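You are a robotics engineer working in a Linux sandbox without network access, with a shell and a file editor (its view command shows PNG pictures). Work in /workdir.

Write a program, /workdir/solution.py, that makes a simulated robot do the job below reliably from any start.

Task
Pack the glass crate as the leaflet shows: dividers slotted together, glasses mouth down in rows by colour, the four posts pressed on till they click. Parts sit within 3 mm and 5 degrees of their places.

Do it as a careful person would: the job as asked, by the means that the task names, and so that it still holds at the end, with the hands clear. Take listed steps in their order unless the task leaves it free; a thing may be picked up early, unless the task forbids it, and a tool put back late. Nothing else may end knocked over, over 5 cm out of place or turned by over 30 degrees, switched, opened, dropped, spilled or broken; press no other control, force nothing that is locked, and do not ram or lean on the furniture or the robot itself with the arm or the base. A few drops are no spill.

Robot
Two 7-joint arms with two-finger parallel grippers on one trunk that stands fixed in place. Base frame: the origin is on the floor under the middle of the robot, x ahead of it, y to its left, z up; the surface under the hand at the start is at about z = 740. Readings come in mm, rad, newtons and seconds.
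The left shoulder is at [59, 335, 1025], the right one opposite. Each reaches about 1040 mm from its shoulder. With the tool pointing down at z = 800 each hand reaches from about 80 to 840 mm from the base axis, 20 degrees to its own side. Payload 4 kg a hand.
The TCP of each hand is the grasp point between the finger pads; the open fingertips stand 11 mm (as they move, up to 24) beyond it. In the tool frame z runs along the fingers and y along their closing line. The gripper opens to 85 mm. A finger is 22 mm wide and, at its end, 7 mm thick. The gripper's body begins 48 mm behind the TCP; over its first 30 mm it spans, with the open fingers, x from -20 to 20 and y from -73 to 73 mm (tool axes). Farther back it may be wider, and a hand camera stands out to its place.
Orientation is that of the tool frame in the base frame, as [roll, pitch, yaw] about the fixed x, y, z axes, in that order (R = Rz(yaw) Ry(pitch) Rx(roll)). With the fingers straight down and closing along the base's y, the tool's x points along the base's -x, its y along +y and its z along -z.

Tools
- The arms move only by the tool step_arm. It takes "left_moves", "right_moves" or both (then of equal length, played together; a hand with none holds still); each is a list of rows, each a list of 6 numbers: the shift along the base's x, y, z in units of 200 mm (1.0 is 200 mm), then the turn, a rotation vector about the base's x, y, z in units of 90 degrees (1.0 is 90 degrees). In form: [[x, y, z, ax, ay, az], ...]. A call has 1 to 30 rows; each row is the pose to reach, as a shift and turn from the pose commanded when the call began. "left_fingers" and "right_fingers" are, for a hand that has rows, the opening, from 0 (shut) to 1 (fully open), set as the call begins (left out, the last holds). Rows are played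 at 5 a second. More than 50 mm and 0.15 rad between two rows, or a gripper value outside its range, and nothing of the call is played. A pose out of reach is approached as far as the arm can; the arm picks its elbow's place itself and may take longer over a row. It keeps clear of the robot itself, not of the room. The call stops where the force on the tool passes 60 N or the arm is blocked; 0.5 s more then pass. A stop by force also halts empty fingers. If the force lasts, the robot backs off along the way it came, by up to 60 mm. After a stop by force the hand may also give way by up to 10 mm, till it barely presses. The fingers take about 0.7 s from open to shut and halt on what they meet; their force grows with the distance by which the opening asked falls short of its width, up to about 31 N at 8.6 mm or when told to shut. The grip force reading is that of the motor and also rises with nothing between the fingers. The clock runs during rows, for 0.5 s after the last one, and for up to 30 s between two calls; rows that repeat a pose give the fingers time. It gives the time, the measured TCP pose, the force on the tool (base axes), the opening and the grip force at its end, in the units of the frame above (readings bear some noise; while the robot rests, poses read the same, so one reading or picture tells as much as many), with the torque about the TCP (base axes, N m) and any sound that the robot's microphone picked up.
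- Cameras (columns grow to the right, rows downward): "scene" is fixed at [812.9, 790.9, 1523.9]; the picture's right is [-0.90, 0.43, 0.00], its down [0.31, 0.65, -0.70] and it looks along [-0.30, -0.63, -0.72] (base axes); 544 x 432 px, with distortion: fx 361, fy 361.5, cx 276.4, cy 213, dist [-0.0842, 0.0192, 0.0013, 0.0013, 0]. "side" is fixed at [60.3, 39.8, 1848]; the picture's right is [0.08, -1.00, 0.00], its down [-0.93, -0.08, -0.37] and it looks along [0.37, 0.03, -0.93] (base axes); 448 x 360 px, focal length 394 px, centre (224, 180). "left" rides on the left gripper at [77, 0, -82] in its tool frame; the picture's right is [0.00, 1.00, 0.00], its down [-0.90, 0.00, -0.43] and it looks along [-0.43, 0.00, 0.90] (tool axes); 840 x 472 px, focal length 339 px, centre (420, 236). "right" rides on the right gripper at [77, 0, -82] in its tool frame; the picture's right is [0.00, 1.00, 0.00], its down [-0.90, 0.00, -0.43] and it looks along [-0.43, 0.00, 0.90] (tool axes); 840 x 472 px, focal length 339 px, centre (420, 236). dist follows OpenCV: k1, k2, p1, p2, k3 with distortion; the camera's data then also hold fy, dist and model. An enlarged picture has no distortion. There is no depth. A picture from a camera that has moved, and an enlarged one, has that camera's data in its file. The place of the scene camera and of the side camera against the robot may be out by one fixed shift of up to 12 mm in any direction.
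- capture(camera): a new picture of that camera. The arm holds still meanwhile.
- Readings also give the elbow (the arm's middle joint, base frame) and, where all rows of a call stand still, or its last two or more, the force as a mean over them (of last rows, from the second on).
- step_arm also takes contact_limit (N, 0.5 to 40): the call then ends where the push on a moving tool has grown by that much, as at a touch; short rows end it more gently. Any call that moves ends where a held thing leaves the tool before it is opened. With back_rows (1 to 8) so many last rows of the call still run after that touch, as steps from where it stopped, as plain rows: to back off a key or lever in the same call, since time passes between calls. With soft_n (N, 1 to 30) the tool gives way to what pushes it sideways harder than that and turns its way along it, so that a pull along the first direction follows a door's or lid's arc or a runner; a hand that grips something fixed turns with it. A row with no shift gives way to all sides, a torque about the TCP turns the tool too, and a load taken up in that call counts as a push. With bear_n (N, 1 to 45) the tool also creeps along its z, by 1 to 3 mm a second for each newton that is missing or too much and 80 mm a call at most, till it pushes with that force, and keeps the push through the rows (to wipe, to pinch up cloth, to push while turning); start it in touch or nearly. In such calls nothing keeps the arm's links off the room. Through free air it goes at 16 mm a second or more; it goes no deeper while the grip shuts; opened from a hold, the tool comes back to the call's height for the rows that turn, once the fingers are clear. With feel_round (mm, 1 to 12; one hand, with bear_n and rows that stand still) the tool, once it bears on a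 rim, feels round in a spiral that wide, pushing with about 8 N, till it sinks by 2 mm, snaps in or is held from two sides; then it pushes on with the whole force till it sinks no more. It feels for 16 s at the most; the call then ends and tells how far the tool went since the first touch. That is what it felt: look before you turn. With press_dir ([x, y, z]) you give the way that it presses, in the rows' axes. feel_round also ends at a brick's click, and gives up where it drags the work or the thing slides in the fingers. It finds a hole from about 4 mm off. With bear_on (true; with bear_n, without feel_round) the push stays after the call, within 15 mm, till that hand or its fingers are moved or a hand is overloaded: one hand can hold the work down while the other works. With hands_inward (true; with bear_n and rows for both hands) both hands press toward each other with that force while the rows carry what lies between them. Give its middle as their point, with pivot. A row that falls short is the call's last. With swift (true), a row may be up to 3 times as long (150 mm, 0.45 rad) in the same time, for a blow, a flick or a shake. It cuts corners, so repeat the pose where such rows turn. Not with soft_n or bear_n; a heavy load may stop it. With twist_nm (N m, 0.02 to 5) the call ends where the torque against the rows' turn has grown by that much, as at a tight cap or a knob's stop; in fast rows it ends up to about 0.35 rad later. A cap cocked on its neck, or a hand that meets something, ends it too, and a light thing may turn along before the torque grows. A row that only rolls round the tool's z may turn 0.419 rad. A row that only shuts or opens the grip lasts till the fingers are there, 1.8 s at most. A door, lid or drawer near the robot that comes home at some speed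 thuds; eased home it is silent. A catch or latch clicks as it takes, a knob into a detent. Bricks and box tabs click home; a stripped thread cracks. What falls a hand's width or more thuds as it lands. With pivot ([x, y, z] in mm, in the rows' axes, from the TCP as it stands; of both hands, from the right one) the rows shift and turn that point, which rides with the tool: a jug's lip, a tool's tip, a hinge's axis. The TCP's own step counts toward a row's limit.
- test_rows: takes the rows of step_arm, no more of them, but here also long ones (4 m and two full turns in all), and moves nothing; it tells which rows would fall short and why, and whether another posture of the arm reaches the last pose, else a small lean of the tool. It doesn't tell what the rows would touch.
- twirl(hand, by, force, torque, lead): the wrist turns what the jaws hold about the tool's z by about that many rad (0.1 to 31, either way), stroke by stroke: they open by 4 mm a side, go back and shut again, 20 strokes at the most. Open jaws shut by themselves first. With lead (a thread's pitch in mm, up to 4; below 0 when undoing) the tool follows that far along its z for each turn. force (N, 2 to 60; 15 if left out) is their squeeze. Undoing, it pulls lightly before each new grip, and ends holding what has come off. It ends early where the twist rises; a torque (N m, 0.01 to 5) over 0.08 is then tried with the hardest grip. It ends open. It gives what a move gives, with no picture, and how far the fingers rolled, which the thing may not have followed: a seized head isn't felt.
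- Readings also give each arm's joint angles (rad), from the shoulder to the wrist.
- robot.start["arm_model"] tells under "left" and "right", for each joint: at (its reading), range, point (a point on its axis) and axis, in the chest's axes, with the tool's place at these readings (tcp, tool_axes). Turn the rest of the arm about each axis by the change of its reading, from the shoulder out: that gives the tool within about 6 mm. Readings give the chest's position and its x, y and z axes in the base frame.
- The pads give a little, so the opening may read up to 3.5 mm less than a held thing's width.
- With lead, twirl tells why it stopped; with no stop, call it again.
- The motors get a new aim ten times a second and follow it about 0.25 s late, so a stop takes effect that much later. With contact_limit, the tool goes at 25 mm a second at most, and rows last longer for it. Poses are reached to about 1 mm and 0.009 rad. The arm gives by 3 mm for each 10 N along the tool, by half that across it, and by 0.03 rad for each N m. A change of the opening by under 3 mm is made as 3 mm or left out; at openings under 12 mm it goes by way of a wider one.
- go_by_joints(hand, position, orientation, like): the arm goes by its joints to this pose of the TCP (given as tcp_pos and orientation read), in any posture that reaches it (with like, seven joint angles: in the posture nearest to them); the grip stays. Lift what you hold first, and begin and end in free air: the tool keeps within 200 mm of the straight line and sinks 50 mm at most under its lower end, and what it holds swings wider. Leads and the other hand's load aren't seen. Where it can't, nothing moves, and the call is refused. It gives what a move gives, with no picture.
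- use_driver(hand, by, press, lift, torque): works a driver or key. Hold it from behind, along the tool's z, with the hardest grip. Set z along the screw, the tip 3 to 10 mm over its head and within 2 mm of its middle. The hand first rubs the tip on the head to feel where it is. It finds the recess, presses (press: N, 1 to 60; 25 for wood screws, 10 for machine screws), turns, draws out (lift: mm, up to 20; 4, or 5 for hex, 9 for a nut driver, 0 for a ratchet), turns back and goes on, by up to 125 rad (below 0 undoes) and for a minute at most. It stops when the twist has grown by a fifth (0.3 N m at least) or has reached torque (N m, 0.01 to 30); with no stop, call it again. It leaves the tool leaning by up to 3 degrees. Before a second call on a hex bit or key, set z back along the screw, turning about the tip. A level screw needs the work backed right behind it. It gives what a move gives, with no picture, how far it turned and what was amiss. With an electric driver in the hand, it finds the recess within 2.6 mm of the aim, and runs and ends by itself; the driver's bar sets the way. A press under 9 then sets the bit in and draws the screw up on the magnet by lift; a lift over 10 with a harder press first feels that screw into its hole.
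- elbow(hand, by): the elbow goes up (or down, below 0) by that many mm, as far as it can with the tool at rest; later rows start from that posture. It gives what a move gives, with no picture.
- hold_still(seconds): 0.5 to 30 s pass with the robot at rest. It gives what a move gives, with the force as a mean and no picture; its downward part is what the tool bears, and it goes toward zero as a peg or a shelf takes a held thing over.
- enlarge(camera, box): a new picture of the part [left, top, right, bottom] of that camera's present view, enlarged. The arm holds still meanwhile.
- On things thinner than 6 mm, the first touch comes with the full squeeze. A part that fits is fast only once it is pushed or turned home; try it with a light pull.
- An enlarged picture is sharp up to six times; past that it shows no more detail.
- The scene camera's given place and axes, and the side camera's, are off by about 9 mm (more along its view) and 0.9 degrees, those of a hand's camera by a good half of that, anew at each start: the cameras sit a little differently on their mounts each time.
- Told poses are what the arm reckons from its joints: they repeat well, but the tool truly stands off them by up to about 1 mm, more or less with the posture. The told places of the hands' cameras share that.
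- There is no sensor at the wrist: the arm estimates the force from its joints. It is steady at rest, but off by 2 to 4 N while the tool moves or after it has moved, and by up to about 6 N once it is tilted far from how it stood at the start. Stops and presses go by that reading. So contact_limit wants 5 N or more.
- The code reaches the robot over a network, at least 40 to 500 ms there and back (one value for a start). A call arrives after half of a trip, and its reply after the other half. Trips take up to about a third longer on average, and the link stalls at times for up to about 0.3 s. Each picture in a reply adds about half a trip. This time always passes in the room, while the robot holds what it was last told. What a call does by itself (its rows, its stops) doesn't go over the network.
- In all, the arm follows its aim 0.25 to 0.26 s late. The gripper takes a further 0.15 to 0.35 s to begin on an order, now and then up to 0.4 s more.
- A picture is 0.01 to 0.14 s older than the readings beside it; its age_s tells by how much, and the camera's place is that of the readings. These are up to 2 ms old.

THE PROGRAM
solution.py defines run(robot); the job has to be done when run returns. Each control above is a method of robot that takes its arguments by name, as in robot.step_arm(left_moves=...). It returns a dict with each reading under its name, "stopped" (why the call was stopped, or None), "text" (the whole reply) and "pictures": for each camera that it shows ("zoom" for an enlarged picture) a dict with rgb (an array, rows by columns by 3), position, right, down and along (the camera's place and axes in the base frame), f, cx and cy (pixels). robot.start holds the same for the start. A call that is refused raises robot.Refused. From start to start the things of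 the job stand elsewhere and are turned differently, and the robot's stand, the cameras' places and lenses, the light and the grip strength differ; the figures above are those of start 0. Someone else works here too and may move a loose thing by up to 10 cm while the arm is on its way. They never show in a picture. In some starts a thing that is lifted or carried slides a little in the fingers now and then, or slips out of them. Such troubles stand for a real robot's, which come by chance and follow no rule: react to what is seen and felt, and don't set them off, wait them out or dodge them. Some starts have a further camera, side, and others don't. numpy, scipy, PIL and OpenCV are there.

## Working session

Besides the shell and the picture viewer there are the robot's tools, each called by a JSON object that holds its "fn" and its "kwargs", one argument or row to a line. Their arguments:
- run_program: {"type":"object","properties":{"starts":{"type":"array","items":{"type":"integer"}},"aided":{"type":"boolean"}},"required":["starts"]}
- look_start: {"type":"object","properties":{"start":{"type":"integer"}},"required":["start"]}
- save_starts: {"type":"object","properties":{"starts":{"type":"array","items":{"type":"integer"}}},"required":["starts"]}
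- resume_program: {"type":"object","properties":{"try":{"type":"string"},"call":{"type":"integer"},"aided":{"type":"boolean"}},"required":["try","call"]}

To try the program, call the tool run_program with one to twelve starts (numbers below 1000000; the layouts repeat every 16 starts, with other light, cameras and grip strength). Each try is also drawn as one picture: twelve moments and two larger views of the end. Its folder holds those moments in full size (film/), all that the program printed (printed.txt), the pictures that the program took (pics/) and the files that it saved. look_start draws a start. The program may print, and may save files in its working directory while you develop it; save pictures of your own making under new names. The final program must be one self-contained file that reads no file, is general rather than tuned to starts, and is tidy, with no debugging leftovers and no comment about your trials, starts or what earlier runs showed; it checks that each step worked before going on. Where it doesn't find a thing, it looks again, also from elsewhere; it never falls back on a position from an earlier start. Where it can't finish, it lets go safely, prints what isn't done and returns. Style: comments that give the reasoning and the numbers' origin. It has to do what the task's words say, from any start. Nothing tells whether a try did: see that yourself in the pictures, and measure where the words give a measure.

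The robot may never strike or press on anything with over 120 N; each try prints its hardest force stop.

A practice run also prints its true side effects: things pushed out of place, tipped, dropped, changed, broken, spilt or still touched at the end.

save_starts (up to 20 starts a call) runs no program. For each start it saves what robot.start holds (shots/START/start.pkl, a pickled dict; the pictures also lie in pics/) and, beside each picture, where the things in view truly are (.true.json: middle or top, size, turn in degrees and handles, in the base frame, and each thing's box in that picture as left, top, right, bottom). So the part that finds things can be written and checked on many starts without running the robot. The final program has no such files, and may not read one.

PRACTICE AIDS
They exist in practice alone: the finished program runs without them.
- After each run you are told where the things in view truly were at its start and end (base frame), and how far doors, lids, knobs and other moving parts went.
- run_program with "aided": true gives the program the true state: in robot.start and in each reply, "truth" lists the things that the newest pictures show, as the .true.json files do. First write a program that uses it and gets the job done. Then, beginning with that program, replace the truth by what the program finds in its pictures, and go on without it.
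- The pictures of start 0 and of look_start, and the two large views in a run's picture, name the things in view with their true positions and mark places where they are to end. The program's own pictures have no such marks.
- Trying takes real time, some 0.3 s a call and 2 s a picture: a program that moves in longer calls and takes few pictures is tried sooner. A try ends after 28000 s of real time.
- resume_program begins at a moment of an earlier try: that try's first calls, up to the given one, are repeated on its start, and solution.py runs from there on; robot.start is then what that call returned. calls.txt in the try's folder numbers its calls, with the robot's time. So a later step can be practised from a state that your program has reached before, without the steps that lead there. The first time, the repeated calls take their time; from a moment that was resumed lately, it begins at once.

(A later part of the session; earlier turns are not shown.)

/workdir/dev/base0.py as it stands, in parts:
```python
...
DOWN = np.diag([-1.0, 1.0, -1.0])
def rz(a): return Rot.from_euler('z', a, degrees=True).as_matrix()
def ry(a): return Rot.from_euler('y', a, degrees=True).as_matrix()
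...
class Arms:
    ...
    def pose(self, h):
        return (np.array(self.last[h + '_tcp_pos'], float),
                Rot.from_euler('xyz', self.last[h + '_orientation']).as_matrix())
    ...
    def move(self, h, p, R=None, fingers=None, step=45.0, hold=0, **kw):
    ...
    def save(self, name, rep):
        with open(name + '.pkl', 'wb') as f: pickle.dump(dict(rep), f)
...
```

```bash
cd /workdir/runs/002_start0; ls . pics film; cat calls.txt; cut -c1-250 printed.txt | head -60
```

```text
.:
calls.txt
film
film.png
pics
printed.txt
solution.py

film:
00_0s.png
01_0s.png
02_5s.png
03_5s.png
04_5s.png
05_5s.png
06_10s.png
07_10s.png
08_10s.png
09_10s.png
10_11s.png
11_11s.png

pics:
000_left.json
000_left.png
000_right.json
000_right.png
000_scene.json
000_scene.png
000_side.json
000_side.png
002_left.json
002_left.png
003_zoom.json
003_zoom.png
005_zoom.json
005_zoom.png
008_zoom.json
008_zoom.png
011_zoom.json
011_zoom.png
1 1.9 s step_arm
2 2.3 s capture
3 2.8 s enlarge
4 5.0 s step_arm
5 5.3 s enlarge
6 8.4 s step_arm
7 8.7 s enlarge
8 10.3 s step_arm
9 10.7 s enlarge
[('glass crate', [470.0, 57.0, 768.0]), ('white divider', [473.0, 340.0, 766.0]), ('black divider', [583.0, 332.0, 766.0]), ('white divider', [418.0, 344.0, 766.0]), ('black divider', [528.0, 336.0, 766.0]), ('green glass', [337.0, -124.0, 781.0]), (
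time_s: 1.9
left_tcp_pos: [559.7, 380.3, 1060.4]
left_orientation: [-3.142, 0.605, 3.138]
left_force: [-0.2, 0.8, -1.5]
left_wrist_torque: [-0.05, -0.13, -0.08]
left_width: 85.2
left_grip_force: 0.0
left_joint angles: [-1.011, 0.201, -0.993, 1.873, 0.23, 0.559, 3.067]
left_elbow: [95.0, 400.9, 1437.9]
right_tcp_pos: [512.1, -182.3, 999.9]
right_orientation: [3.141, 0.0, 3.141]
right_force: [-0.3, 0.1, 0.9]
right_wrist_torque: [-0.05, -0.01, -0.11]
right_width: 85.2
right_grip_force: 0.0
right_joint angles: [-0.183, 0.565, -0.833, 1.431, 0.421, 1.328, 2.47]
right_elbow: [276.9, -378.0, 1382.1]
left joints allow a turn about the tool's z of: [0.873, -6.283]
chest position: [-0.0, 0.2, 1024.8]
chest axes: [[1.0, 0.0, 0.0], [0.0, 1.0, 0.0], [0.0, 0.0, 1.0]]
['stopped', 'text', 'time_s', 'left_tcp_pos', 'left_orientation', 'left_force', 'left_wrist_torque', 'left_width', 'left_grip_force', 'left_joint angles', 'left_elbow', 'right_tcp_pos', 'right_orientation', 'right_force', 'right_wrist_torque', 'right
taken
['stopped', 'text', 'taken', 'truth', 'pictures'] 1.7978744506835938
[{'name': 'glass crate', 'centre': [470.0, 57.0, 768.0], 'size': [236.0, 236.0, 57.0], 'yaw': 2.0, 'tilt': 0, 'foot_top_z': [740.0, 797.0]}, {'name': 'white divider', 'centre': [473.0, 340.0, 766.0], 'size': [188.0, 4.0, 36.0], 'yaw': -94.0, 'tilt': 
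1.39 times; it has an f, cx and cy of its own
{'position': array([ 450.9,  379.8, 1081.8]), 'right': array([ 5.e-03,  1.e+00, -9.e-04]), 'down': array([ 0.4959, -0.0017,  0.8685]), 'along': array([ 0.8684, -0.0048, -0.4959]), 'f': 470.2, 'cx': 420.0, 'cy': 327.6, 'age_s': 0.033, 'rgb': (472, 840
time_s: 5.0
left_tcp_pos: [479.5, 339.7, 899.7]
left_orientation: [3.14, 0.004, -3.138]
left_force: [-0.6, -0.1, -0.3]
left_wrist_torque: [0.04, -0.07, 0.11]
left_width: 85.2
left_grip_force: 0.1
left_joint angles: [-0.593, 0.583, -0.846, 1.805, 0.518, 0.99, 2.672]
left_elbow: [244.9, 463.0, 1378.9]
right_tcp_pos: [512.1, -182.2, 999.9]
right_orientation: [3.141, 0.0, 3.141]
right_force: [0.6, -0.5, 1.2]
right_wrist_torque: [0.05, 0.11, -0.04]
right_width: 85.2
right_grip_force: 0.1
right_joint angles: [-0.183, 0.565, -0.833, 1.433, 0.421, 1.328, 2.468]
right_elbow: [275.9, -377.9, 1383.0]
left joints allow a turn about the tool's z of: [1.047, -6.283]
chest position: [0.1, 0.2, 1024.8]
chest axes: [[1.0, -0.0001, -0.0001], [0.0001, 1.0, 0.0], [0.0001, 0.0, 1.0]]
2.00 times; it has an f, cx and cy of its own
```

```bash
cd /workdir/runs/002_start0; python3 -c "
from PIL import Image
W=Image.new('RGB',(1680,944))
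W.paste(Image.open('pics/003_zoom.png').rotate(180),(0,0))
W.paste(Image.open('pics/005_zoom.png'),(840,0))
W.paste(Image.open('pics/008_zoom.png'),(0,472))
W.paste(Image.open('pics/011_zoom.png'),(840,472))
W.save('/workdir/tmp/a.png')"
```

```text
(no output)
```

View /workdir/tmp/a.png

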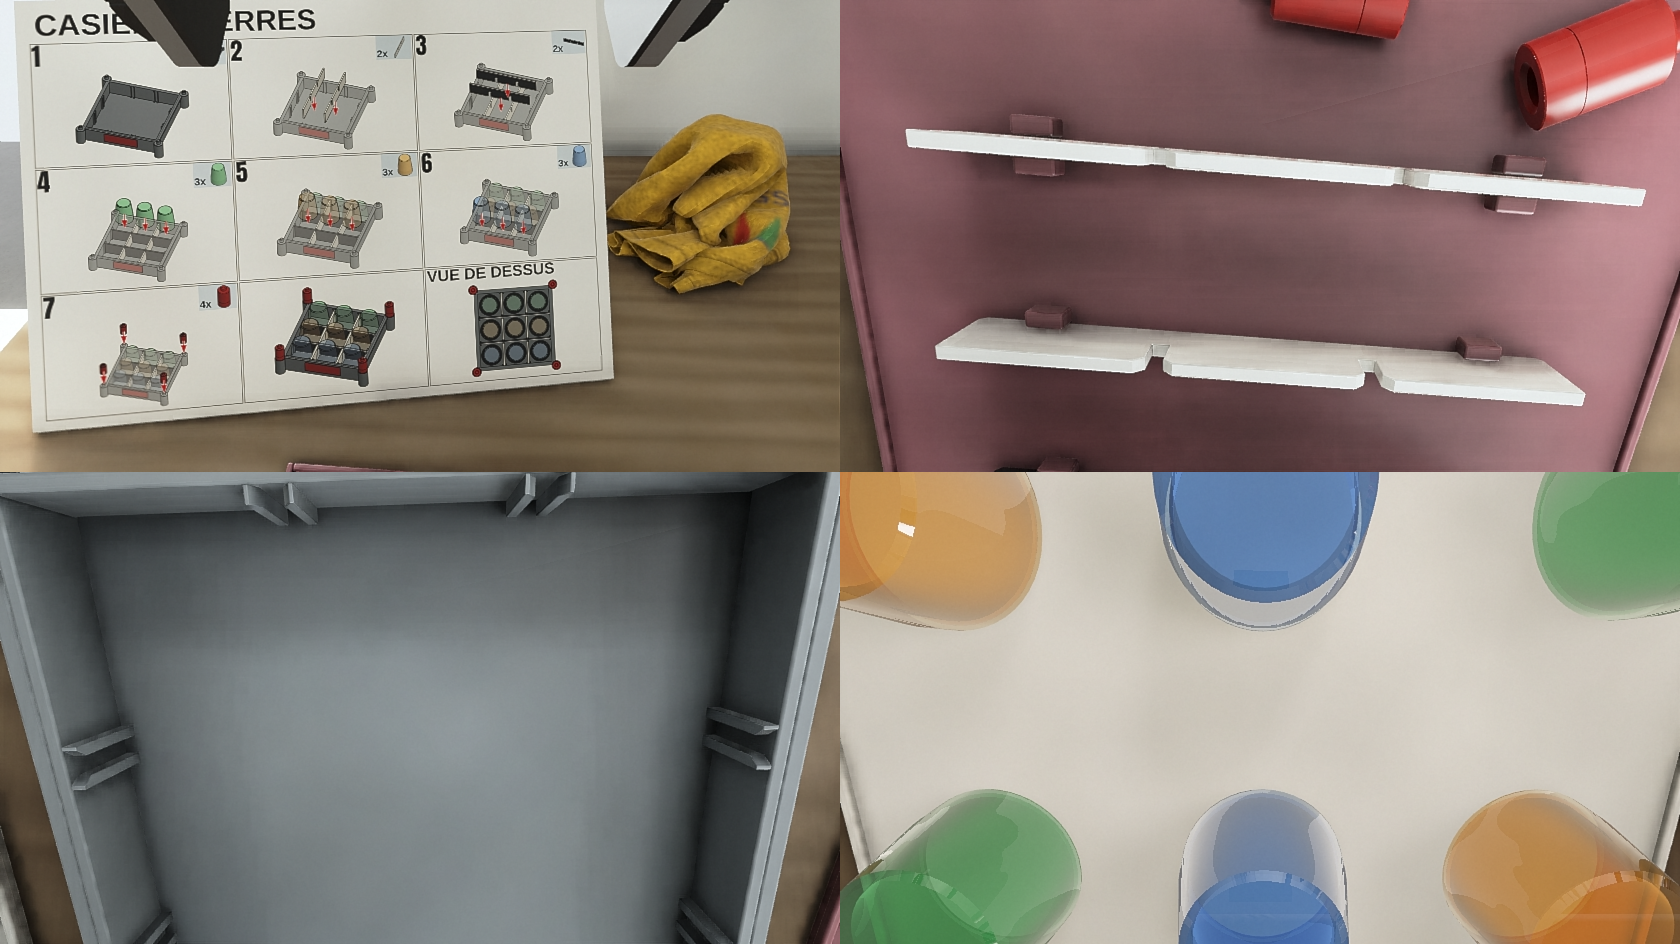

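```bash
cd /workdir; grep "^\['stopped'" runs/002_start0/printed.txt | cut -c200-; cat > dev/exp2.py <<'E'
def look_at(A, h, target, dist, pitch, yaw):
    # camera axis tilted 'pitch' deg from straight down, heading yaw
    R = rz(yaw) @ ry(-(pitch - 25.5)) @ DOWN
    along = R @ np.array([-0.43, 0, 0.9028])
    cam = np.array(target, float) - along * dist
    p = cam - R @ np.array([77, 0, -82.0])
    return A.move(h, p, R, hold=2)
def shot(A, h, name, k):
    w, hh = 420 / k, 236 / k
    r = A.r.enlarge(camera=h, box=[420 - w, 236 - hh, 420 + w, 236 + hh]) if k > 1 else A.r.capture(camera=h)
    pic = dict(list(r['pictures'].values())[0])
    pickle.dump({'pic': pic, 'truth': r.get('truth'), 'pose': A.pose(h)}, open(name + '.pkl', 'wb'))
def run(robot):
    A = Arms(robot)
    A.move('right', [450, -330, 1050])
    look_at(A, 'left', [528, 336, 766], 260, 50, 0); shot(A, 'left', 'div_side', 2.5)
    look_at(A, 'left', [380, 380, 760], 230, 25.5, 0); shot(A, 'left', 'posts', 2.5)
    look_at(A, 'left', [392, 432, 759], 230, 55, 20); shot(A, 'left', 'post1', 6)
    A.move('left', [450, 200, 1000], DOWN)
    look_at(A, 'left', [470, 57, 790], 300, 0, 0); shot(A, 'left', 'crate_top', 1.5)
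    look_at(A, 'left', [572, 166, 785], 230, 60, 0); shot(A, 'left', 'corner', 5)
    look_at(A, 'left', [565, 92, 770], 230, 55, 0); shot(A, 'left', 'guide', 5)
    look_at(A, 'left', [565, 92, 770], 230, 0, 0); shot(A, 'left', 'guide_top', 5)
    look_at(A, 'left', [572, 166, 790], 230, 0, 0); shot(A, 'left', 'corner_top', 5)
    A.move('left', [450, 300, 1000], DOWN)
    look_at(A, 'right', [690, -284, 773], 260, 60, 0); shot(A, 'right', 'glass', 3)
    look_at(A, 'right', [540, -137, 781], 260, 0, 0); shot(A, 'right', 'glass_top', 3)
E
cat dev/base0.py dev/exp2.py > solution.py
```

```text
ation', 'right_force', 'right_wrist_torque', 'right_width', 'right_grip_force', 'right_joint angles', 'right_elbow', "left joints allow a turn about the tool's z of", 'chest position', 'chest axes', 'truth', 'pictures'] [] 1.04966139793396
```

{"fn": "run_program", "kwargs": {
  "starts": [0],
  "aided": true
}}

```text
start 0: the program ran to its end; ended at 38 s after 23 calls; force stops 0; side effects: none; picture: runs/003_start0/film.png
truly, at the start (base frame, mm): glass crate middle [470.0, 57.0, 768.0], turned 2.0 degrees; white divider middle [473.0, 340.0, 766.0], turned -94.0 degrees; black divider middle [583.0, 332.0, 766.0], turned -94.0 degrees; white divider middle [418.0, 344.0, 766.0], turned -94.0 degrees; black divider middle [528.0, 336.0, 766.0], turned -94.0 degrees; green glass middle [337.0, -124.0, 781.0], turned -113.0 degrees; green glass middle [440.0, -313.0, 781.0], turned -90.0 degrees; green glass middle [690.0, -284.0, 773.0], turned -149.0 degrees; orange glass middle [340.0, -313.0, 781.0], turned -90.0 degrees; orange glass middle [440.0, -137.0, 781.0], turned -90.0 degrees; orange glass middle [540.0, -137.0, 781.0], turned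 -90.0 degrees; blue glass middle [340.0, -225.0, 781.0], turned -90.0 degrees; blue glass middle [440.0, -225.0, 781.0], turned -90.0 degrees; blue glass middle [509.0, -321.0, 781.0], turned -94.0 degrees; stacking post middle [392.0, 432.0, 759.0], turned 108.0 degrees; stacking post middle [374.0, 356.0, 759.0], turned -83.0 degrees
truly, at the end (base frame, mm): glass crate middle [470.0, 57.0, 768.0], turned 2.0 degrees; white divider middle [473.0, 340.0, 766.0], turned -94.0 degrees; black divider middle [583.0, 332.0, 766.0], turned -94.0 degrees; white divider middle [418.0, 344.0, 766.0], turned -94.0 degrees; black divider middle [528.0, 336.0, 766.0], turned -94.0 degrees; green glass middle [337.0, -124.0, 781.0], turned -113.0 degrees; green glass middle [440.0, -313.0, 781.0], turned -90.0 degrees; green glass middle [690.0, -284.0, 773.0], turned -149.0 degrees; orange glass middle [340.0, -313.0, 781.0], turned -90.0 degrees; orange glass middle [440.0, -137.0, 781.0], turned -90.0 degrees; orange glass middle [540.0, -137.0, 781.0], turned -90.0 degrees; blue glass middle [340.0, -225.0, 781.0], turned -90.0 degrees; blue glass middle [440.0, -225.0, 781.0], turned -90.0 degrees; blue glass middle [509.0, -321.0, 781.0], turned -94.0 degrees; stacking post middle [392.0, 432.0, 759.0], turned 108.0 degrees; stacking post middle [374.0, 356.0, 759.0], turned -83.0 degrees
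```

```bash
cd /workdir/runs/003_start0; ls; cat printed.txt; cat > /workdir/dev/mont.py <<'E'
import sys,pickle,numpy as np
from PIL import Image, ImageDraw
# mont.py out cols scale files...
out,cols,sc=sys.argv[1],int(sys.argv[2]),float(sys.argv[3])
ims=[]
for f in sys.argv[4:]:
    im=Image.fromarray(pickle.load(open(f,'rb'))['pic']['rgb']) if f.endswith('.pkl') else Image.open(f).convert('RGB')
    im=im.resize((int(im.width*sc),int(im.height*sc)),Image.LANCZOS); ImageDraw.Draw(im).text((3,3),f[-40:],fill=(255,255,0)); ims.append(im)
w=max(i.width for i in ims);h=max(i.height for i in ims)
W=Image.new('RGB',(w*cols,h*((len(ims)+cols-1)//cols)))
for k,i in enumerate(ims): W.paste(i,(w*(k%cols),h*(k//cols)))
W.save(out)
E
python3 /workdir/dev/mont.py /workdir/tmp/a.png 2 0.9 div_side.pkl posts.pkl post1.pkl crate_top.pkl corner.pkl guide.pkl guide_top.pkl corner_top.pkl glass.pkl glass_top.pkl
```

```text
calls.txt
corner.pkl
corner_top.pkl
crate_top.pkl
div_side.pkl
film
film.png
glass.pkl
glass_top.pkl
guide.pkl
guide_top.pkl
pics
post1.pkl
posts.pkl
printed.txt
solution.py
```

View /workdir/tmp/a.png

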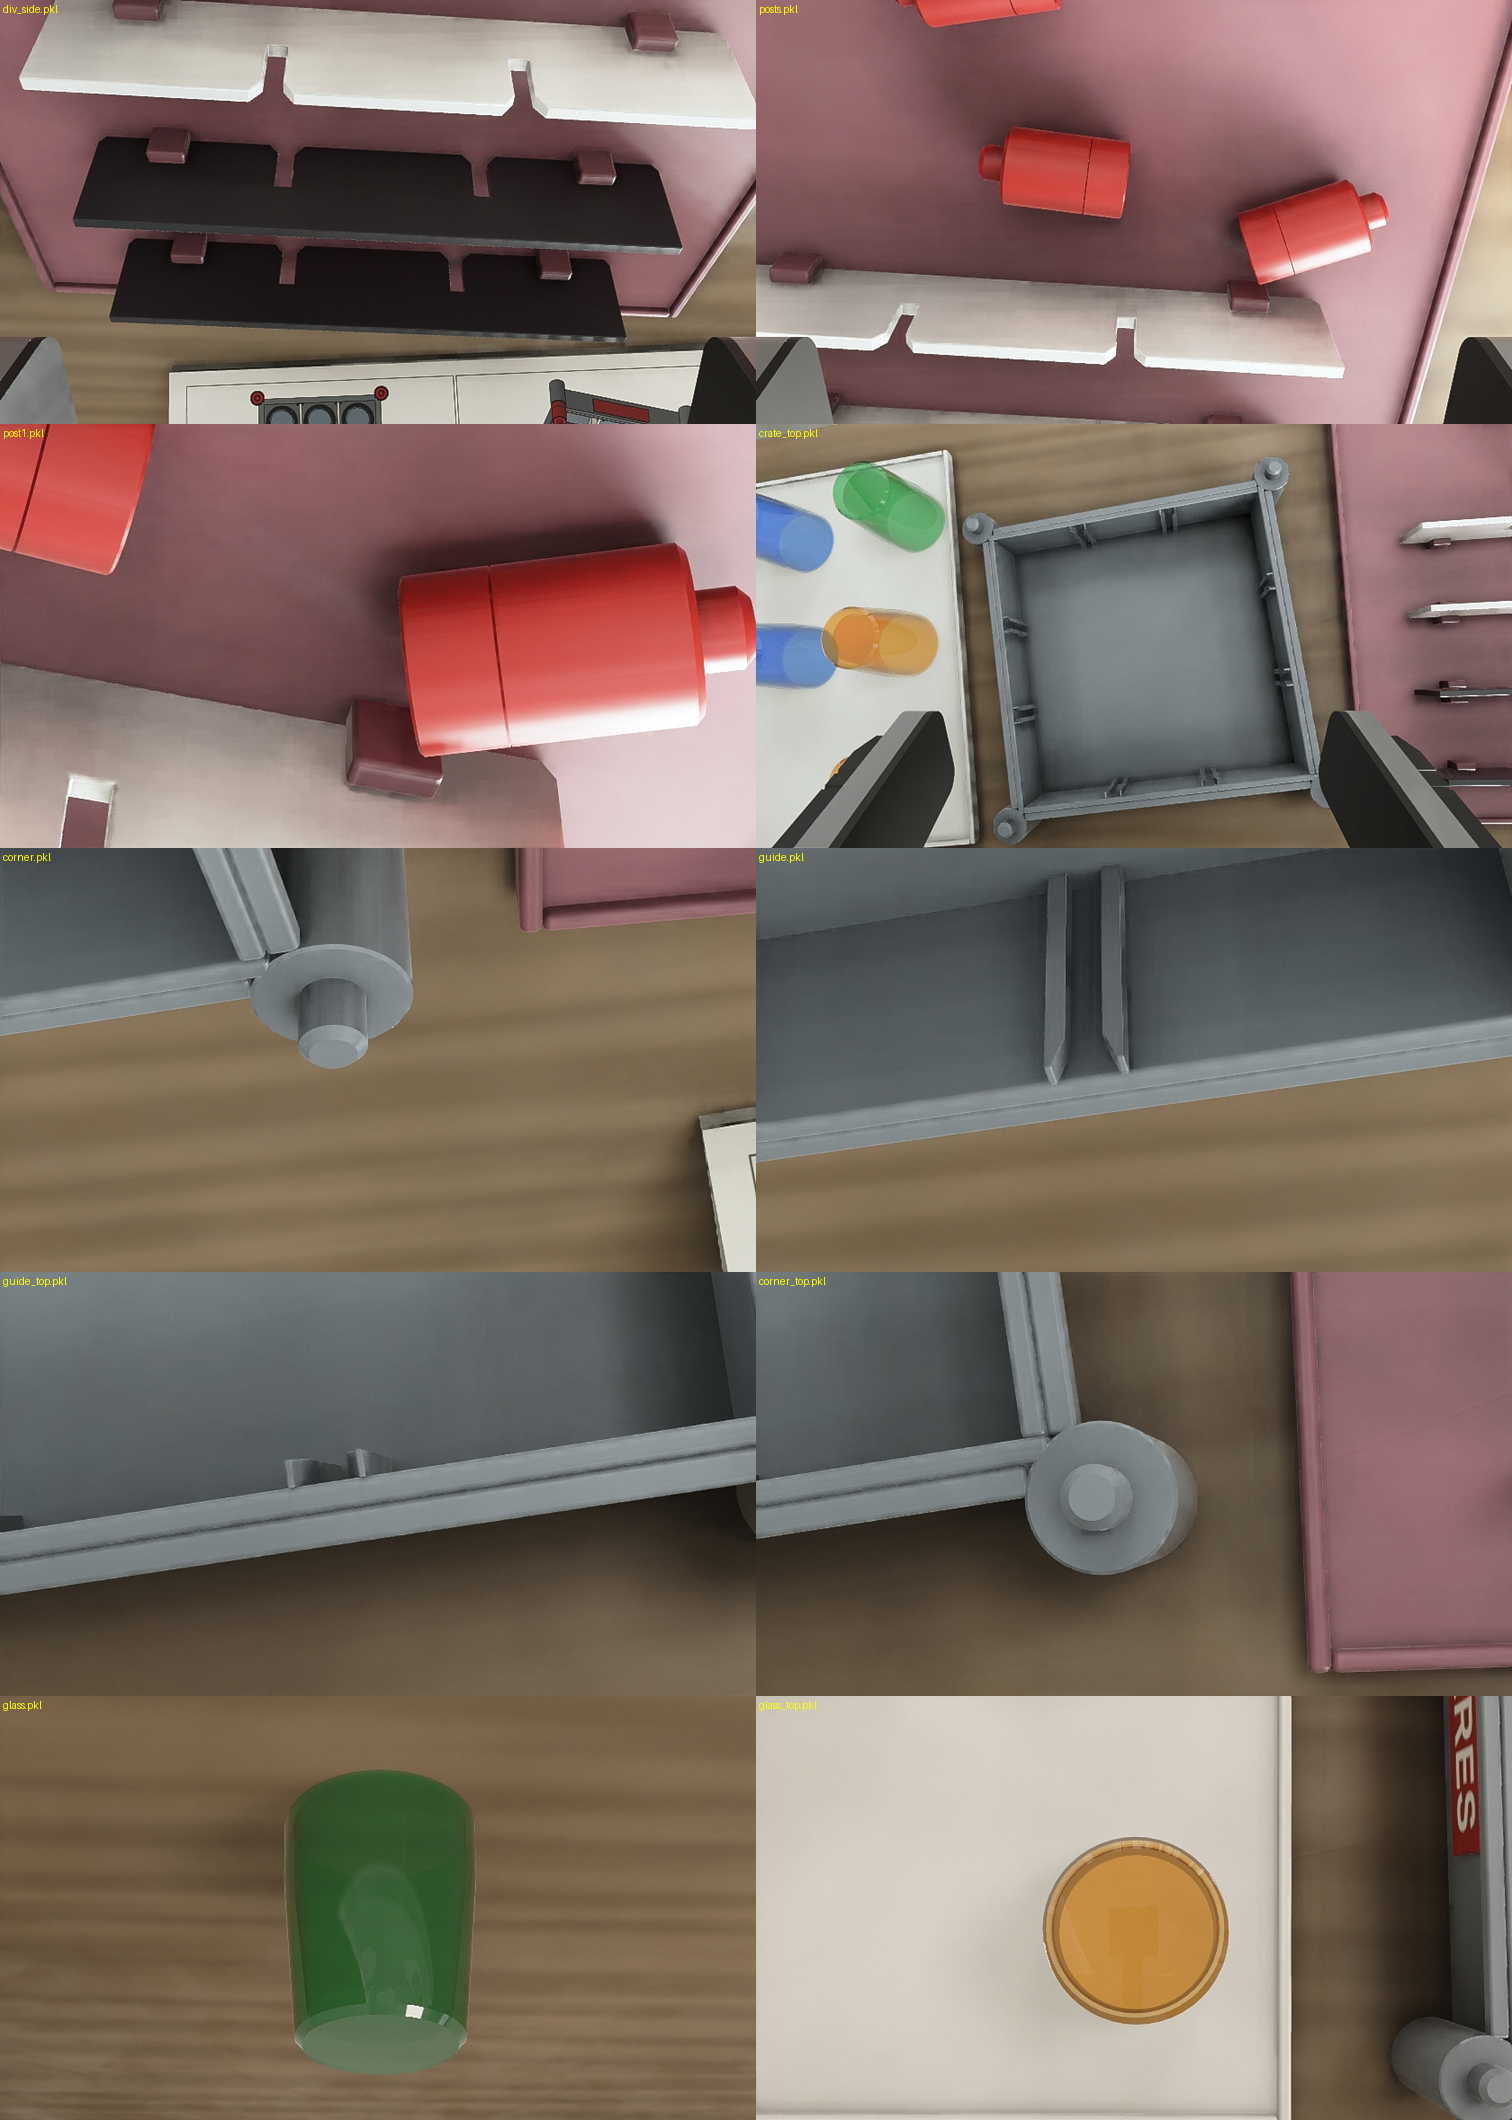

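```bash
cd /workdir/runs/003_start0; python3 -c "
import pickle,numpy as np
from scipy.spatial.transform import Rotation as Rot
np.set_printoptions(precision=3,suppress=True)
for n in 'div_side posts post1 crate_top corner guide guide_top corner_top glass glass_top'.split():
    d=pickle.load(open(n+'.pkl','rb')); p,R=d['pose']; c=d['pic']
    print(n,p,Rot.from_matrix(R).as_euler('xyz',degrees=True),'cam in tool',R.T@(c['position']-p),R.T@c['along'],R.T@c['right'],c['f'],c['cx'],c['cy'])
"; cat calls.txt | tr '\n' ';'
```

```text
div_side [432.7 335.6 890.5] [-179.909   24.523 -179.977] cam in tool [ 76.461  -0.385 -79.836] [-0.431 -0.001  0.902] [-0.001  1.     0.001] 846.7 420.0 236.0
posts [357.6 380.  885.6] [179.909   0.115 179.909] cam in tool [ 75.939  -0.494 -80.153] [-0.431 -0.002  0.902] [-0.002  1.     0.001] 846.7 420.0 236.0
post1 [333.8 394.2 869.9] [ 178.763   16.788 -168.908] cam in tool [ 76.421  -0.478 -80.219] [-0.431 -0.002  0.902] [-0.001  1.     0.002] 2032.2 420.0 236.0
crate_top [ 512.4   73.8 1000.5] [-172.518  -30.825  169.71 ] cam in tool [ 75.616  -0.429 -80.929] [-0.431 -0.001  0.902] [-0.002  1.    -0.   ] 508.0 420.0 236.0
corner [490.7 182.6 894.2] [177.273  28.591 169.825] cam in tool [ 76.352  -0.145 -79.748] [-0.431 -0.002  0.902] [-0.002  1.     0.001] 1693.5 420.0 236.0
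guide [492.1 109.  886. ] [178.419  23.262 170.398] cam in tool [ 77.021  -0.606 -80.071] [-0.433 -0.002  0.901] [-0.002  1.     0.001] 1693.5 420.0 236.0
guide_top [597.6 109.3 907.9] [-173.434  -26.413  170.226] cam in tool [ 75.466  -0.115 -80.718] [-0.431 -0.001  0.902] [-0.002  1.     0.   ] 1693.5 420.0 236.0
corner_top [604.4 183.7 927.4] [-173.434  -26.413  170.226] cam in tool [ 75.657  -0.355 -80.932] [-0.431 -0.001  0.902] [-0.002  1.     0.   ] 1693.5 420.0 236.0
glass [ 575.1 -284.   879.5] [179.977  34.32  179.966] cam in tool [ 77.708  -0.132 -81.624] [-0.43  -0.001  0.903] [-0.     1.     0.002] 1015.7 420.0 236.0
glass_top [ 573.9 -136.7  934.2] [ 179.909  -25.497 -179.794] cam in tool [ 77.884  -0.344 -81.07 ] [-0.432 -0.002  0.902] [-0.002  1.     0.001] 1015.7 420.0 236.0
1 2.3 s step_arm;2 4.6 s step_arm;3 4.9 s enlarge;4 7.1 s step_arm;5 7.5 s enlarge;6 9.3 s step_arm;7 9.6 s enlarge;8 12.1 s step_arm;9 14.2 s step_arm;10 14.6 s enlarge;11 17.9 s step_arm;12 18.2 s enlarge;13 20.0 s step_arm;14 20.3 s enlarge;15 23.8 s step_arm;16 24.1 s enlarge;17 25.8 s step_arm;18 26.2 s enlarge;19 28.6 s step_arm;20 32.8 s step_arm;21 33.1 s enlarge;22 37.2 s step_arm;23 37.5 s enlarge;
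```

```bash
cd /workdir; python3 -c "
import pickle,numpy as np
from scipy.spatial.transform import Rotation as Rot
np.set_printoptions(precision=2,suppress=True)
for s in range(16):
    d=pickle.load(open(f'shots/{s}/start.pkl','rb'))
    o=[]
    for h in ('left','right'):
        c=d['pictures'][h];p=np.array(d[h+'_tcp_pos']);R=Rot.from_euler('xyz',d[h+'_orientation']).as_matrix()
        o+=[R.T@(c['position']-p),R.T@c['along'],c['f'],c['rgb'].shape[:2],'dist' in c,d[h+'_joint angles'][6]]
    print(s,*o)
"
cat > dev/base1.py <<'E'
import numpy as np, cv2, pickle, time
from scipy.spatial.transform import Rotation as Rot
np.set_printoptions(precision=2, suppress=True, linewidth=200)
DOWN = np.diag([-1.0, 1.0, -1.0])
def rz(a): return Rot.from_euler('z', a, degrees=True).as_matrix()
def ry(a): return Rot.from_euler('y', a, degrees=True).as_matrix()
def tool(yaw, tilt=0.0): return rz(yaw) @ ry(-tilt) @ DOWN
class Hand:
    def __init__(self, robot, side):
        self.robot, self.side = robot, side
        self.yaw = 0.0; self.tilt = 0.0
        self.read(robot.start)
    def read(self, rep):
        s = self.side
        self.rep = rep
        self.p = np.array(rep[s + '_tcp_pos'], float)
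        self.R = Rot.from_euler('xyz', rep[s + '_orientation']).as_matrix()
        self.width = rep[s + '_width']; self.force = np.array(rep[s + '_force'])
        return rep
    def play(self, poses, fingers=None, **kw):
        rows = [list((p - self.p) / 200) + list(Rot.from_matrix(R @ self.R.T).as_rotvec() / (np.pi / 2)) for p, R in poses]
        a = {self.side + '_moves': rows}
        if fingers is not None: a[self.side + '_fingers'] = fingers / 85
        rep = self.read(self.robot.step_arm(**a, **kw))
        if rep['stopped']: print('STOP', rep['stopped'])
        return rep
    def go(self, p, yaw=None, tilt=None, fingers=None, step=40.0, hold=0, **kw):
        yaw = self.yaw if yaw is None else yaw; tilt = self.tilt if tilt is None else tilt
        p = np.array(p, float)
        n = int(max(1, np.ceil(np.linalg.norm(p - self.p) / step), np.ceil(np.hypot(yaw - self.yaw, tilt - self.tilt) / 7.0)))
        path = [(self.p + (p - self.p) * k / n, tool(self.yaw + (yaw - self.yaw) * k / n, self.tilt + (tilt - self.tilt) * k / n)) for k in range(1, n + 1)]
        path += [path[-1]] * hold
        for i in range(0, len(path), 22):
            rep = self.play(path[i:i + 22], fingers, **kw)
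            if rep['stopped']: break
        self.yaw, self.tilt = yaw, tilt
        return rep
    def err(self):
        return np.degrees(Rot.from_matrix(self.R @ tool(self.yaw, self.tilt).T).as_rotvec())
    def shot(self, name):
        r = self.robot.capture(camera=self.side)
        pic = dict(r['pictures'][self.side])
        pickle.dump({'pic': pic, 'truth': r.get('truth'), 'pose': (self.p, self.R), 'width': self.width, 'side': self.side}, open(name + '.pkl', 'wb'))
        return pic
    def view(self, target, back, height, yaw, tilt=0.0, **kw):
        cam = np.array(target, float) + rz(yaw) @ np.array([-back, 0, height])
        return self.go(cam - tool(yaw, tilt) @ np.array([77, 0, -82.0]), yaw, tilt, **kw)
def truth(rep, name):
    return [t for t in rep['truth'] if t['name'] == name]
E
cat > dev/exp3.py <<'E'
def run(robot):
    L, Rr = Hand(robot, 'left'), Hand(robot, 'right')
    c = np.array(truth(robot.start, 'glass crate')[0]['centre']); c[2] = 785
    Rr.go([400, -350, 1050])
    L.go([450, 300, 1000], 90)
    for k in range(4):
        print(L.p, L.err(), L.rep['time_s']); L.read(robot.hold_still(seconds=0.5))
    L.go([450, 300, 1000]); print('corr', L.p, L.err())
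    L.go([450, 300, 1000]); print('corr', L.p, L.err())
    L.go([450.5, 300, 1000]); print('corr', L.p, L.err())
    L.go([450.5, 300.5, 1000], 90.3); print('corr', L.p, L.err())
    pic = robot.start['pictures']['scene']
    for yaw in (90, 0):
        L.go([520, 330, 1000], yaw, hold=2)
        d = L.p + [0, 0, 90] - pic['position']
        u = pic['cx'] + pic['f'] * d @ pic['right'] / (d @ pic['along']); v = pic['cy'] + pic['f'] * d @ pic['down'] / (d @ pic['along'])
        r = robot.enlarge(camera='scene', box=[max(0,u - 110), max(0,v - 90), u + 110, v + 90])
        pickle.dump({'pic': dict(r['pictures']['zoom']), 'pose': (L.p, L.R)}, open('hand%d.pkl' % yaw, 'wb'))
    k = 0
    for H in (L, Rr):
        sg = 1 if H is L else -1
        for yaw, back, hh, tilt in [(0, 180, 280, 0), (0, 80, 170, 0), (45, 30, 230, -20), (90, 90, 200, 0), (135, 60, 250, -15), (180, 120, 220, 0), (180, 0, 200, -25), (225, 170, 190, 10), (270, 170, 260, 0), (270, 190, 150, 20)]:
            H.view(c, back, hh, yaw * sg, tilt, hold=2)
            pic = H.shot('v%02d' % k); k += 1
            print(k, H.p, H.err(), H.R.T @ (pic['position'] - H.p), H.rep[H.side + '_joint angles'])
        H.go(H.p + [0, 0, 80], tilt=0)
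        H.go([400, 380 * sg, 1050], 90 * sg)
    for w in (60, 44, 22, 4):
        L.go(L.p, fingers=w, hold=6); L.shot('f%02d' % w); print(w, L.width)
E
cat dev/base1.py dev/exp3.py > solution.py
```

```text
0 [ 76.1   -0.82 -80.2 ] [-0.43 -0.    0.9 ] 338.7 (472, 840) False 2.817 [ 78.   -0.2 -81.4] [-0.43 -0.    0.9 ] 338.7 (472, 840) False 2.47
1 [ 76.5   -0.83 -80.1 ] [-0.43 -0.    0.9 ] 338.7 (472, 840) False 2.438 [ 77.94   0.07 -81.56] [-0.43 -0.    0.9 ] 338.7 (472, 840) False -2.363
2 [ 78.14   0.07 -79.96] [-0.43 -0.    0.9 ] 338.7 (472, 840) False 2.189 [ 76.24   1.12 -81.55] [-0.43  0.    0.9 ] 338.7 (472, 840) False 2.546
3 [ 76.8   -1.13 -80.2 ] [-0.43 -0.    0.9 ] 338.7 (472, 840) False 2.606 [ 77.7    0.58 -81.4 ] [-0.43 -0.    0.9 ] 338.7 (472, 840) False 2.48
4 [ 77.7    0.59 -80.3 ] [-0.43 -0.    0.9 ] 338.7 (472, 840) False 2.66 [ 76.24   0.01 -81.45] [-0.43 -0.    0.9 ] 338.7 (472, 840) False 2.505
5 [ 76.8   0.9 -80.1] [-0.43  0.    0.9 ] 338.7 (472, 840) False 2.419 [ 76.2  -0.6 -81.5] [-0.43 -0.    0.9 ] 338.7 (472, 840) False 2.459
6 [ 77.3   0.8 -80.6] [-0.43 -0.    0.9 ] 338.7 (472, 840) False 2.491 [ 75.84  -0.02 -81.55] [-0.43 -0.    0.9 ] 338.7 (472, 840) False -2.707
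7 [ 77.1    0.81 -80.2 ] [-0.43  0.    0.9 ] 338.7 (472, 840) False 2.665 [ 76.    -0.26 -81.3 ] [-0.43  0.    0.9 ] 338.7 (472, 840) False 2.431
8 [ 76.     0.47 -80.3 ] [-0.43  0.    0.9 ] 338.7 (472, 840) False 2.553 [ 77.2   -0.95 -81.1 ] [-0.43 -0.    0.9 ] 338.7 (472, 840) False 2.391
9 [ 75.8    0.09 -79.8 ] [-0.43 -0.    0.9 ] 338.7 (472, 840) False 2.644 [ 77.5   -0.72 -81.4 ] [-0.43  0.    0.9 ] 338.7 (472, 840) False 2.498
10 [ 77.9   -0.67 -80.  ] [-0.43  0.    0.9 ] 338.7 (472, 840) False -2.745 [ 77.58   0.33 -81.52] [-0.43  0.    0.9 ] 338.7 (472, 840) False 2.391
11 [ 76.9   -1.28 -80.  ] [-0.43 -0.    0.9 ] 338.7 (472, 840) False 2.731 [ 77.7    0.42 -81.3 ] [-0.43 -0.    0.9 ] 338.7 (472, 840) False 2.426
12 [ 77.2    0.76 -78.8 ] [-0.43 -0.    0.9 ] 338.7 (472, 840) False 2.766 [ 75.6    0.48 -81.1 ] [-0.43  0.    0.9 ] 338.7 (472, 840) False 2.484
13 [ 76.04   0.8  -80.15] [-0.43  0.    0.9 ] 338.7 (472, 840) False 2.337 [ 77.    -1.38 -81.4 ] [-0.43  0.    0.9 ] 338.7 (472, 840) False 2.508
14 [ 77.8    0.28 -80.3 ] [-0.43 -0.    0.9 ] 338.7 (472, 840) False 2.569 [ 76.07   0.12 -81.61] [-0.43 -0.    0.9 ] 338.7 (472, 840) False 2.405
15 [ 76.1   -0.63 -80.4 ] [-0.43 -0.    0.9 ] 338.7 (472, 840) False 2.574 [ 79.64  -0.2  -80.56] [-0.43  0.    0.9 ] 338.7 (472, 840) False 2.553
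```

{"fn": "run_program", "kwargs": {
  "starts": [0],
  "aided": true
}}

```text
start 0: the program ran to its end; ended at 109 s after 68 calls; force stops 0; side effects: none; picture: runs/004_start0/film.png
truly, at the start (base frame, mm): glass crate middle [470.0, 57.0, 768.0], turned 2.0 degrees; white divider middle [473.0, 340.0, 766.0], turned -94.0 degrees; black divider middle [583.0, 332.0, 766.0], turned -94.0 degrees; white divider middle [418.0, 344.0, 766.0], turned -94.0 degrees; black divider middle [528.0, 336.0, 766.0], turned -94.0 degrees; green glass middle [337.0, -124.0, 781.0], turned -113.0 degrees; green glass middle [440.0, -313.0, 781.0], turned -90.0 degrees; green glass middle [690.0, -284.0, 773.0], turned -149.0 degrees; orange glass middle [340.0, -313.0, 781.0], turned -90.0 degrees; orange glass middle [440.0, -137.0, 781.0], turned -90.0 degrees; orange glass middle [540.0, -137.0, 781.0], turned -90.0 degrees; blue glass middle [340.0, -225.0, 781.0], turned -90.0 degrees; blue glass middle [440.0, -225.0, 781.0], turned -90.0 degrees; blue glass middle [509.0, -321.0, 781.0], turned -94.0 degrees; stacking post middle [392.0, 432.0, 759.0], turned 108.0 degrees; stacking post middle [374.0, 356.0, 759.0], turned -83.0 degrees
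truly, at the end (base frame, mm): glass crate middle [470.0, 57.0, 768.0], turned 2.0 degrees; white divider middle [473.0, 340.0, 766.0], turned -94.0 degrees; black divider middle [583.0, 332.0, 766.0], turned -94.0 degrees; white divider middle [418.0, 344.0, 766.0], turned -94.0 degrees; black divider middle [528.0, 336.0, 766.0], turned -94.0 degrees; green glass middle [337.0, -124.0, 781.0], turned -113.0 degrees; green glass middle [440.0, -313.0, 781.0], turned -90.0 degrees; green glass middle [690.0, -284.0, 773.0], turned -149.0 degrees; orange glass middle [340.0, -313.0, 781.0], turned -90.0 degrees; orange glass middle [440.0, -137.0, 781.0], turned -90.0 degrees; orange glass middle [540.0, -137.0, 781.0], turned -90.0 degrees; blue glass middle [340.0, -225.0, 781.0], turned -90.0 degrees; blue glass middle [440.0, -225.0, 781.0], turned -90.0 degrees; blue glass middle [509.0, -321.0, 781.0], turned -94.0 degrees; stacking post middle [392.0, 432.0, 759.0], turned 108.0 degrees; stacking post middle [374.0, 356.0, 759.0], turned -83.0 degrees
1]
corr [449.9 299.9 999.9] [ 0.    0.09 -0.01]
corr [ 450.7  300.5 1001.1] [-0.23 -0.32 -0.01]
corr [450.5 300.6 999.7] [-0.    0.21  0.2 ]
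1 [367.2  56.8 982.2] [-0.03  0.23 -0.09] [ 76.02  -0.47 -80.6 ] [0.272, 0.375, -0.621, 1.686, 0.232, 1.157, 2.189]
2 [466.9  57.3 873.3] [-0.21 -0.29 -0.09] [ 76.5   -0.31 -80.48] [0.262, 0.667, -0.525, 1.606, 0.386, 0.967, 2.231]
3 [480.7  67.1 911.7] [0.34 0.09 0.19] [ 76.37  -0.8  -80.26] [0.089, 0.716, -0.487, 1.417, -0.017, 1.18, 1.874]
4 [469.5  44.2 902.6] [-0.4  -0.21 -0.01] [ 77.47  -0.6  -80.46] [0.529, 0.583, -0.12, 1.543, 0.075, 1.012, 0.902]
5 [474.6  52.  936.7] [-0.19  0.17 -0.16] [ 77.49  -0.14 -79.86] [0.564, 0.394, 0.021, 1.778, -0.113, 0.719, 0.319]
6 [512.8  56.5 922.4] [ 0.03  0.23 -0.11] [ 77.28   0.4  -80.61] [0.709, 0.628, 0.288, 1.398, -0.187, 1.143, -0.393]
7 [434.9  57.2 878.9] [-0.08  0.02  0.36] [ 77.42   0.38 -79.99] [1.293, 0.471, 0.618, 2.072, 0.098, 0.356, -0.866]
8 [526.5 113.6 906.8] [-0.08 -0.04 -0.06] [ 76.99   0.85 -80.33] [0.592, 0.679, 0.445, 1.414, -0.449, 1.23, -0.827]
9 [469.9 150.2 963.4] [-0.06  0.32 -0.27] [ 76.23   0.88 -80.38] [0.923, 0.473, 0.766, 1.639, -0.353, 1.176, -1.639]
10 [470.4 146.7 884.3] [-0.11 -0.09  0.33] [ 76.75   0.75 -80.07] [0.531, 0.508, 0.489, 1.892, -0.764, 0.913, -1.157]
11 [367.3  57.5 982.8] [-0.21  0.06 -0.09] [ 77.48  -0.72 -81.52] [0.421, 0.635, -0.845, 1.393, 0.475, 1.328, 1.857]
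12 [467.   56.2 873.1] [ 0.09  0.11 -0.09] [ 78.16  -0.29 -81.34] [0.384, 0.874, -0.75, 1.309, 0.599, 1.183, 1.965]
13 [480.3  47.4 912.2] [ 0.22 -0.06  0.15] [ 77.25  -0.74 -81.19] [0.202, 0.887, -0.742, 1.197, 0.213, 1.236, 1.552]
14 [470.3  70.3 902.7] [ 0.11  0.21 -0.16] [ 76.36  -1.11 -81.64] [0.585, 0.775, -0.367, 1.222, 0.271, 1.192, 0.613]
15 [474.9  61.3 935.9] [-0.1   0.05 -0.03] [ 75.98  -0.61 -81.82] [0.63, 0.548, -0.188, 1.531, 0.133, 0.813, -0.072]
16 [512.5  56.8 922.8] [-0.21 -0.11  0.17] [ 76.16   0.22 -81.25] [0.717, 0.777, 0.024, 1.093, -0.014, 1.274, -0.693]
17 [435.   57.4 878. ] [0.29 0.31 0.25] [ 75.94   0.21 -81.86] [1.208, 0.588, 0.307, 1.765, 0.333, 0.583, -1.227]
18 [527.1   0.2 908. ] [-0.16  0.28 -0.15] [ 76.44   0.91 -81.03] [0.599, 0.766, 0.154, 1.183, -0.286, 1.267, -1.178]
19 [469.5 -35.8 962.9] [-0.23 -0.32  0.1 ] [ 77.12   0.78 -81.1 ] [0.887, 0.543, 0.429, 1.435, -0.225, 1.21, -2.002]
20 [469.8 -32.8 884.5] [ 0.11  0.3  -0.02] [ 76.9    0.93 -81.4 ] [0.579, 0.548, 0.215, 1.759, -0.623, 0.805, -1.545]
60 60.4
44 44.4
22 22.4
4 4.8
```

```bash
cd /workdir/runs/004_start0; head -9 printed.txt; python3 /workdir/dev/mont.py /workdir/tmp/a.png 2 0.9 hand90.pkl hand0.pkl v00.pkl v03.pkl f44.pkl f04.pkl
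```

```text
[ 450.1  299.7 1000.3] [-0.    0.09  0.1 ] 5.4
[449.9 299.9 999.9] [ 0.    0.09 -0.01] 6.8
[449.9 299.9 999.9] [ 0.    0.09 -0.01] 8.0
[449.9 299.9 999.9] [ 0.    0.09 -0.01] 9.4
corr [449.9 299.9 999.9] [ 0.    0.09 -0.01]
corr [449.9 299.9 999.9] [ 0.    0.09 -0.01]
corr [ 450.7  300.5 1001.1] [-0.23 -0.32 -0.01]
corr [450.5 300.6 999.7] [-0.    0.21  0.2 ]
1 [367.2  56.8 982.2] [-0.03  0.23 -0.09] [ 76.02  -0.47 -80.6 ] [0.272, 0.375, -0.621, 1.686, 0.232, 1.157, 2.189]
```

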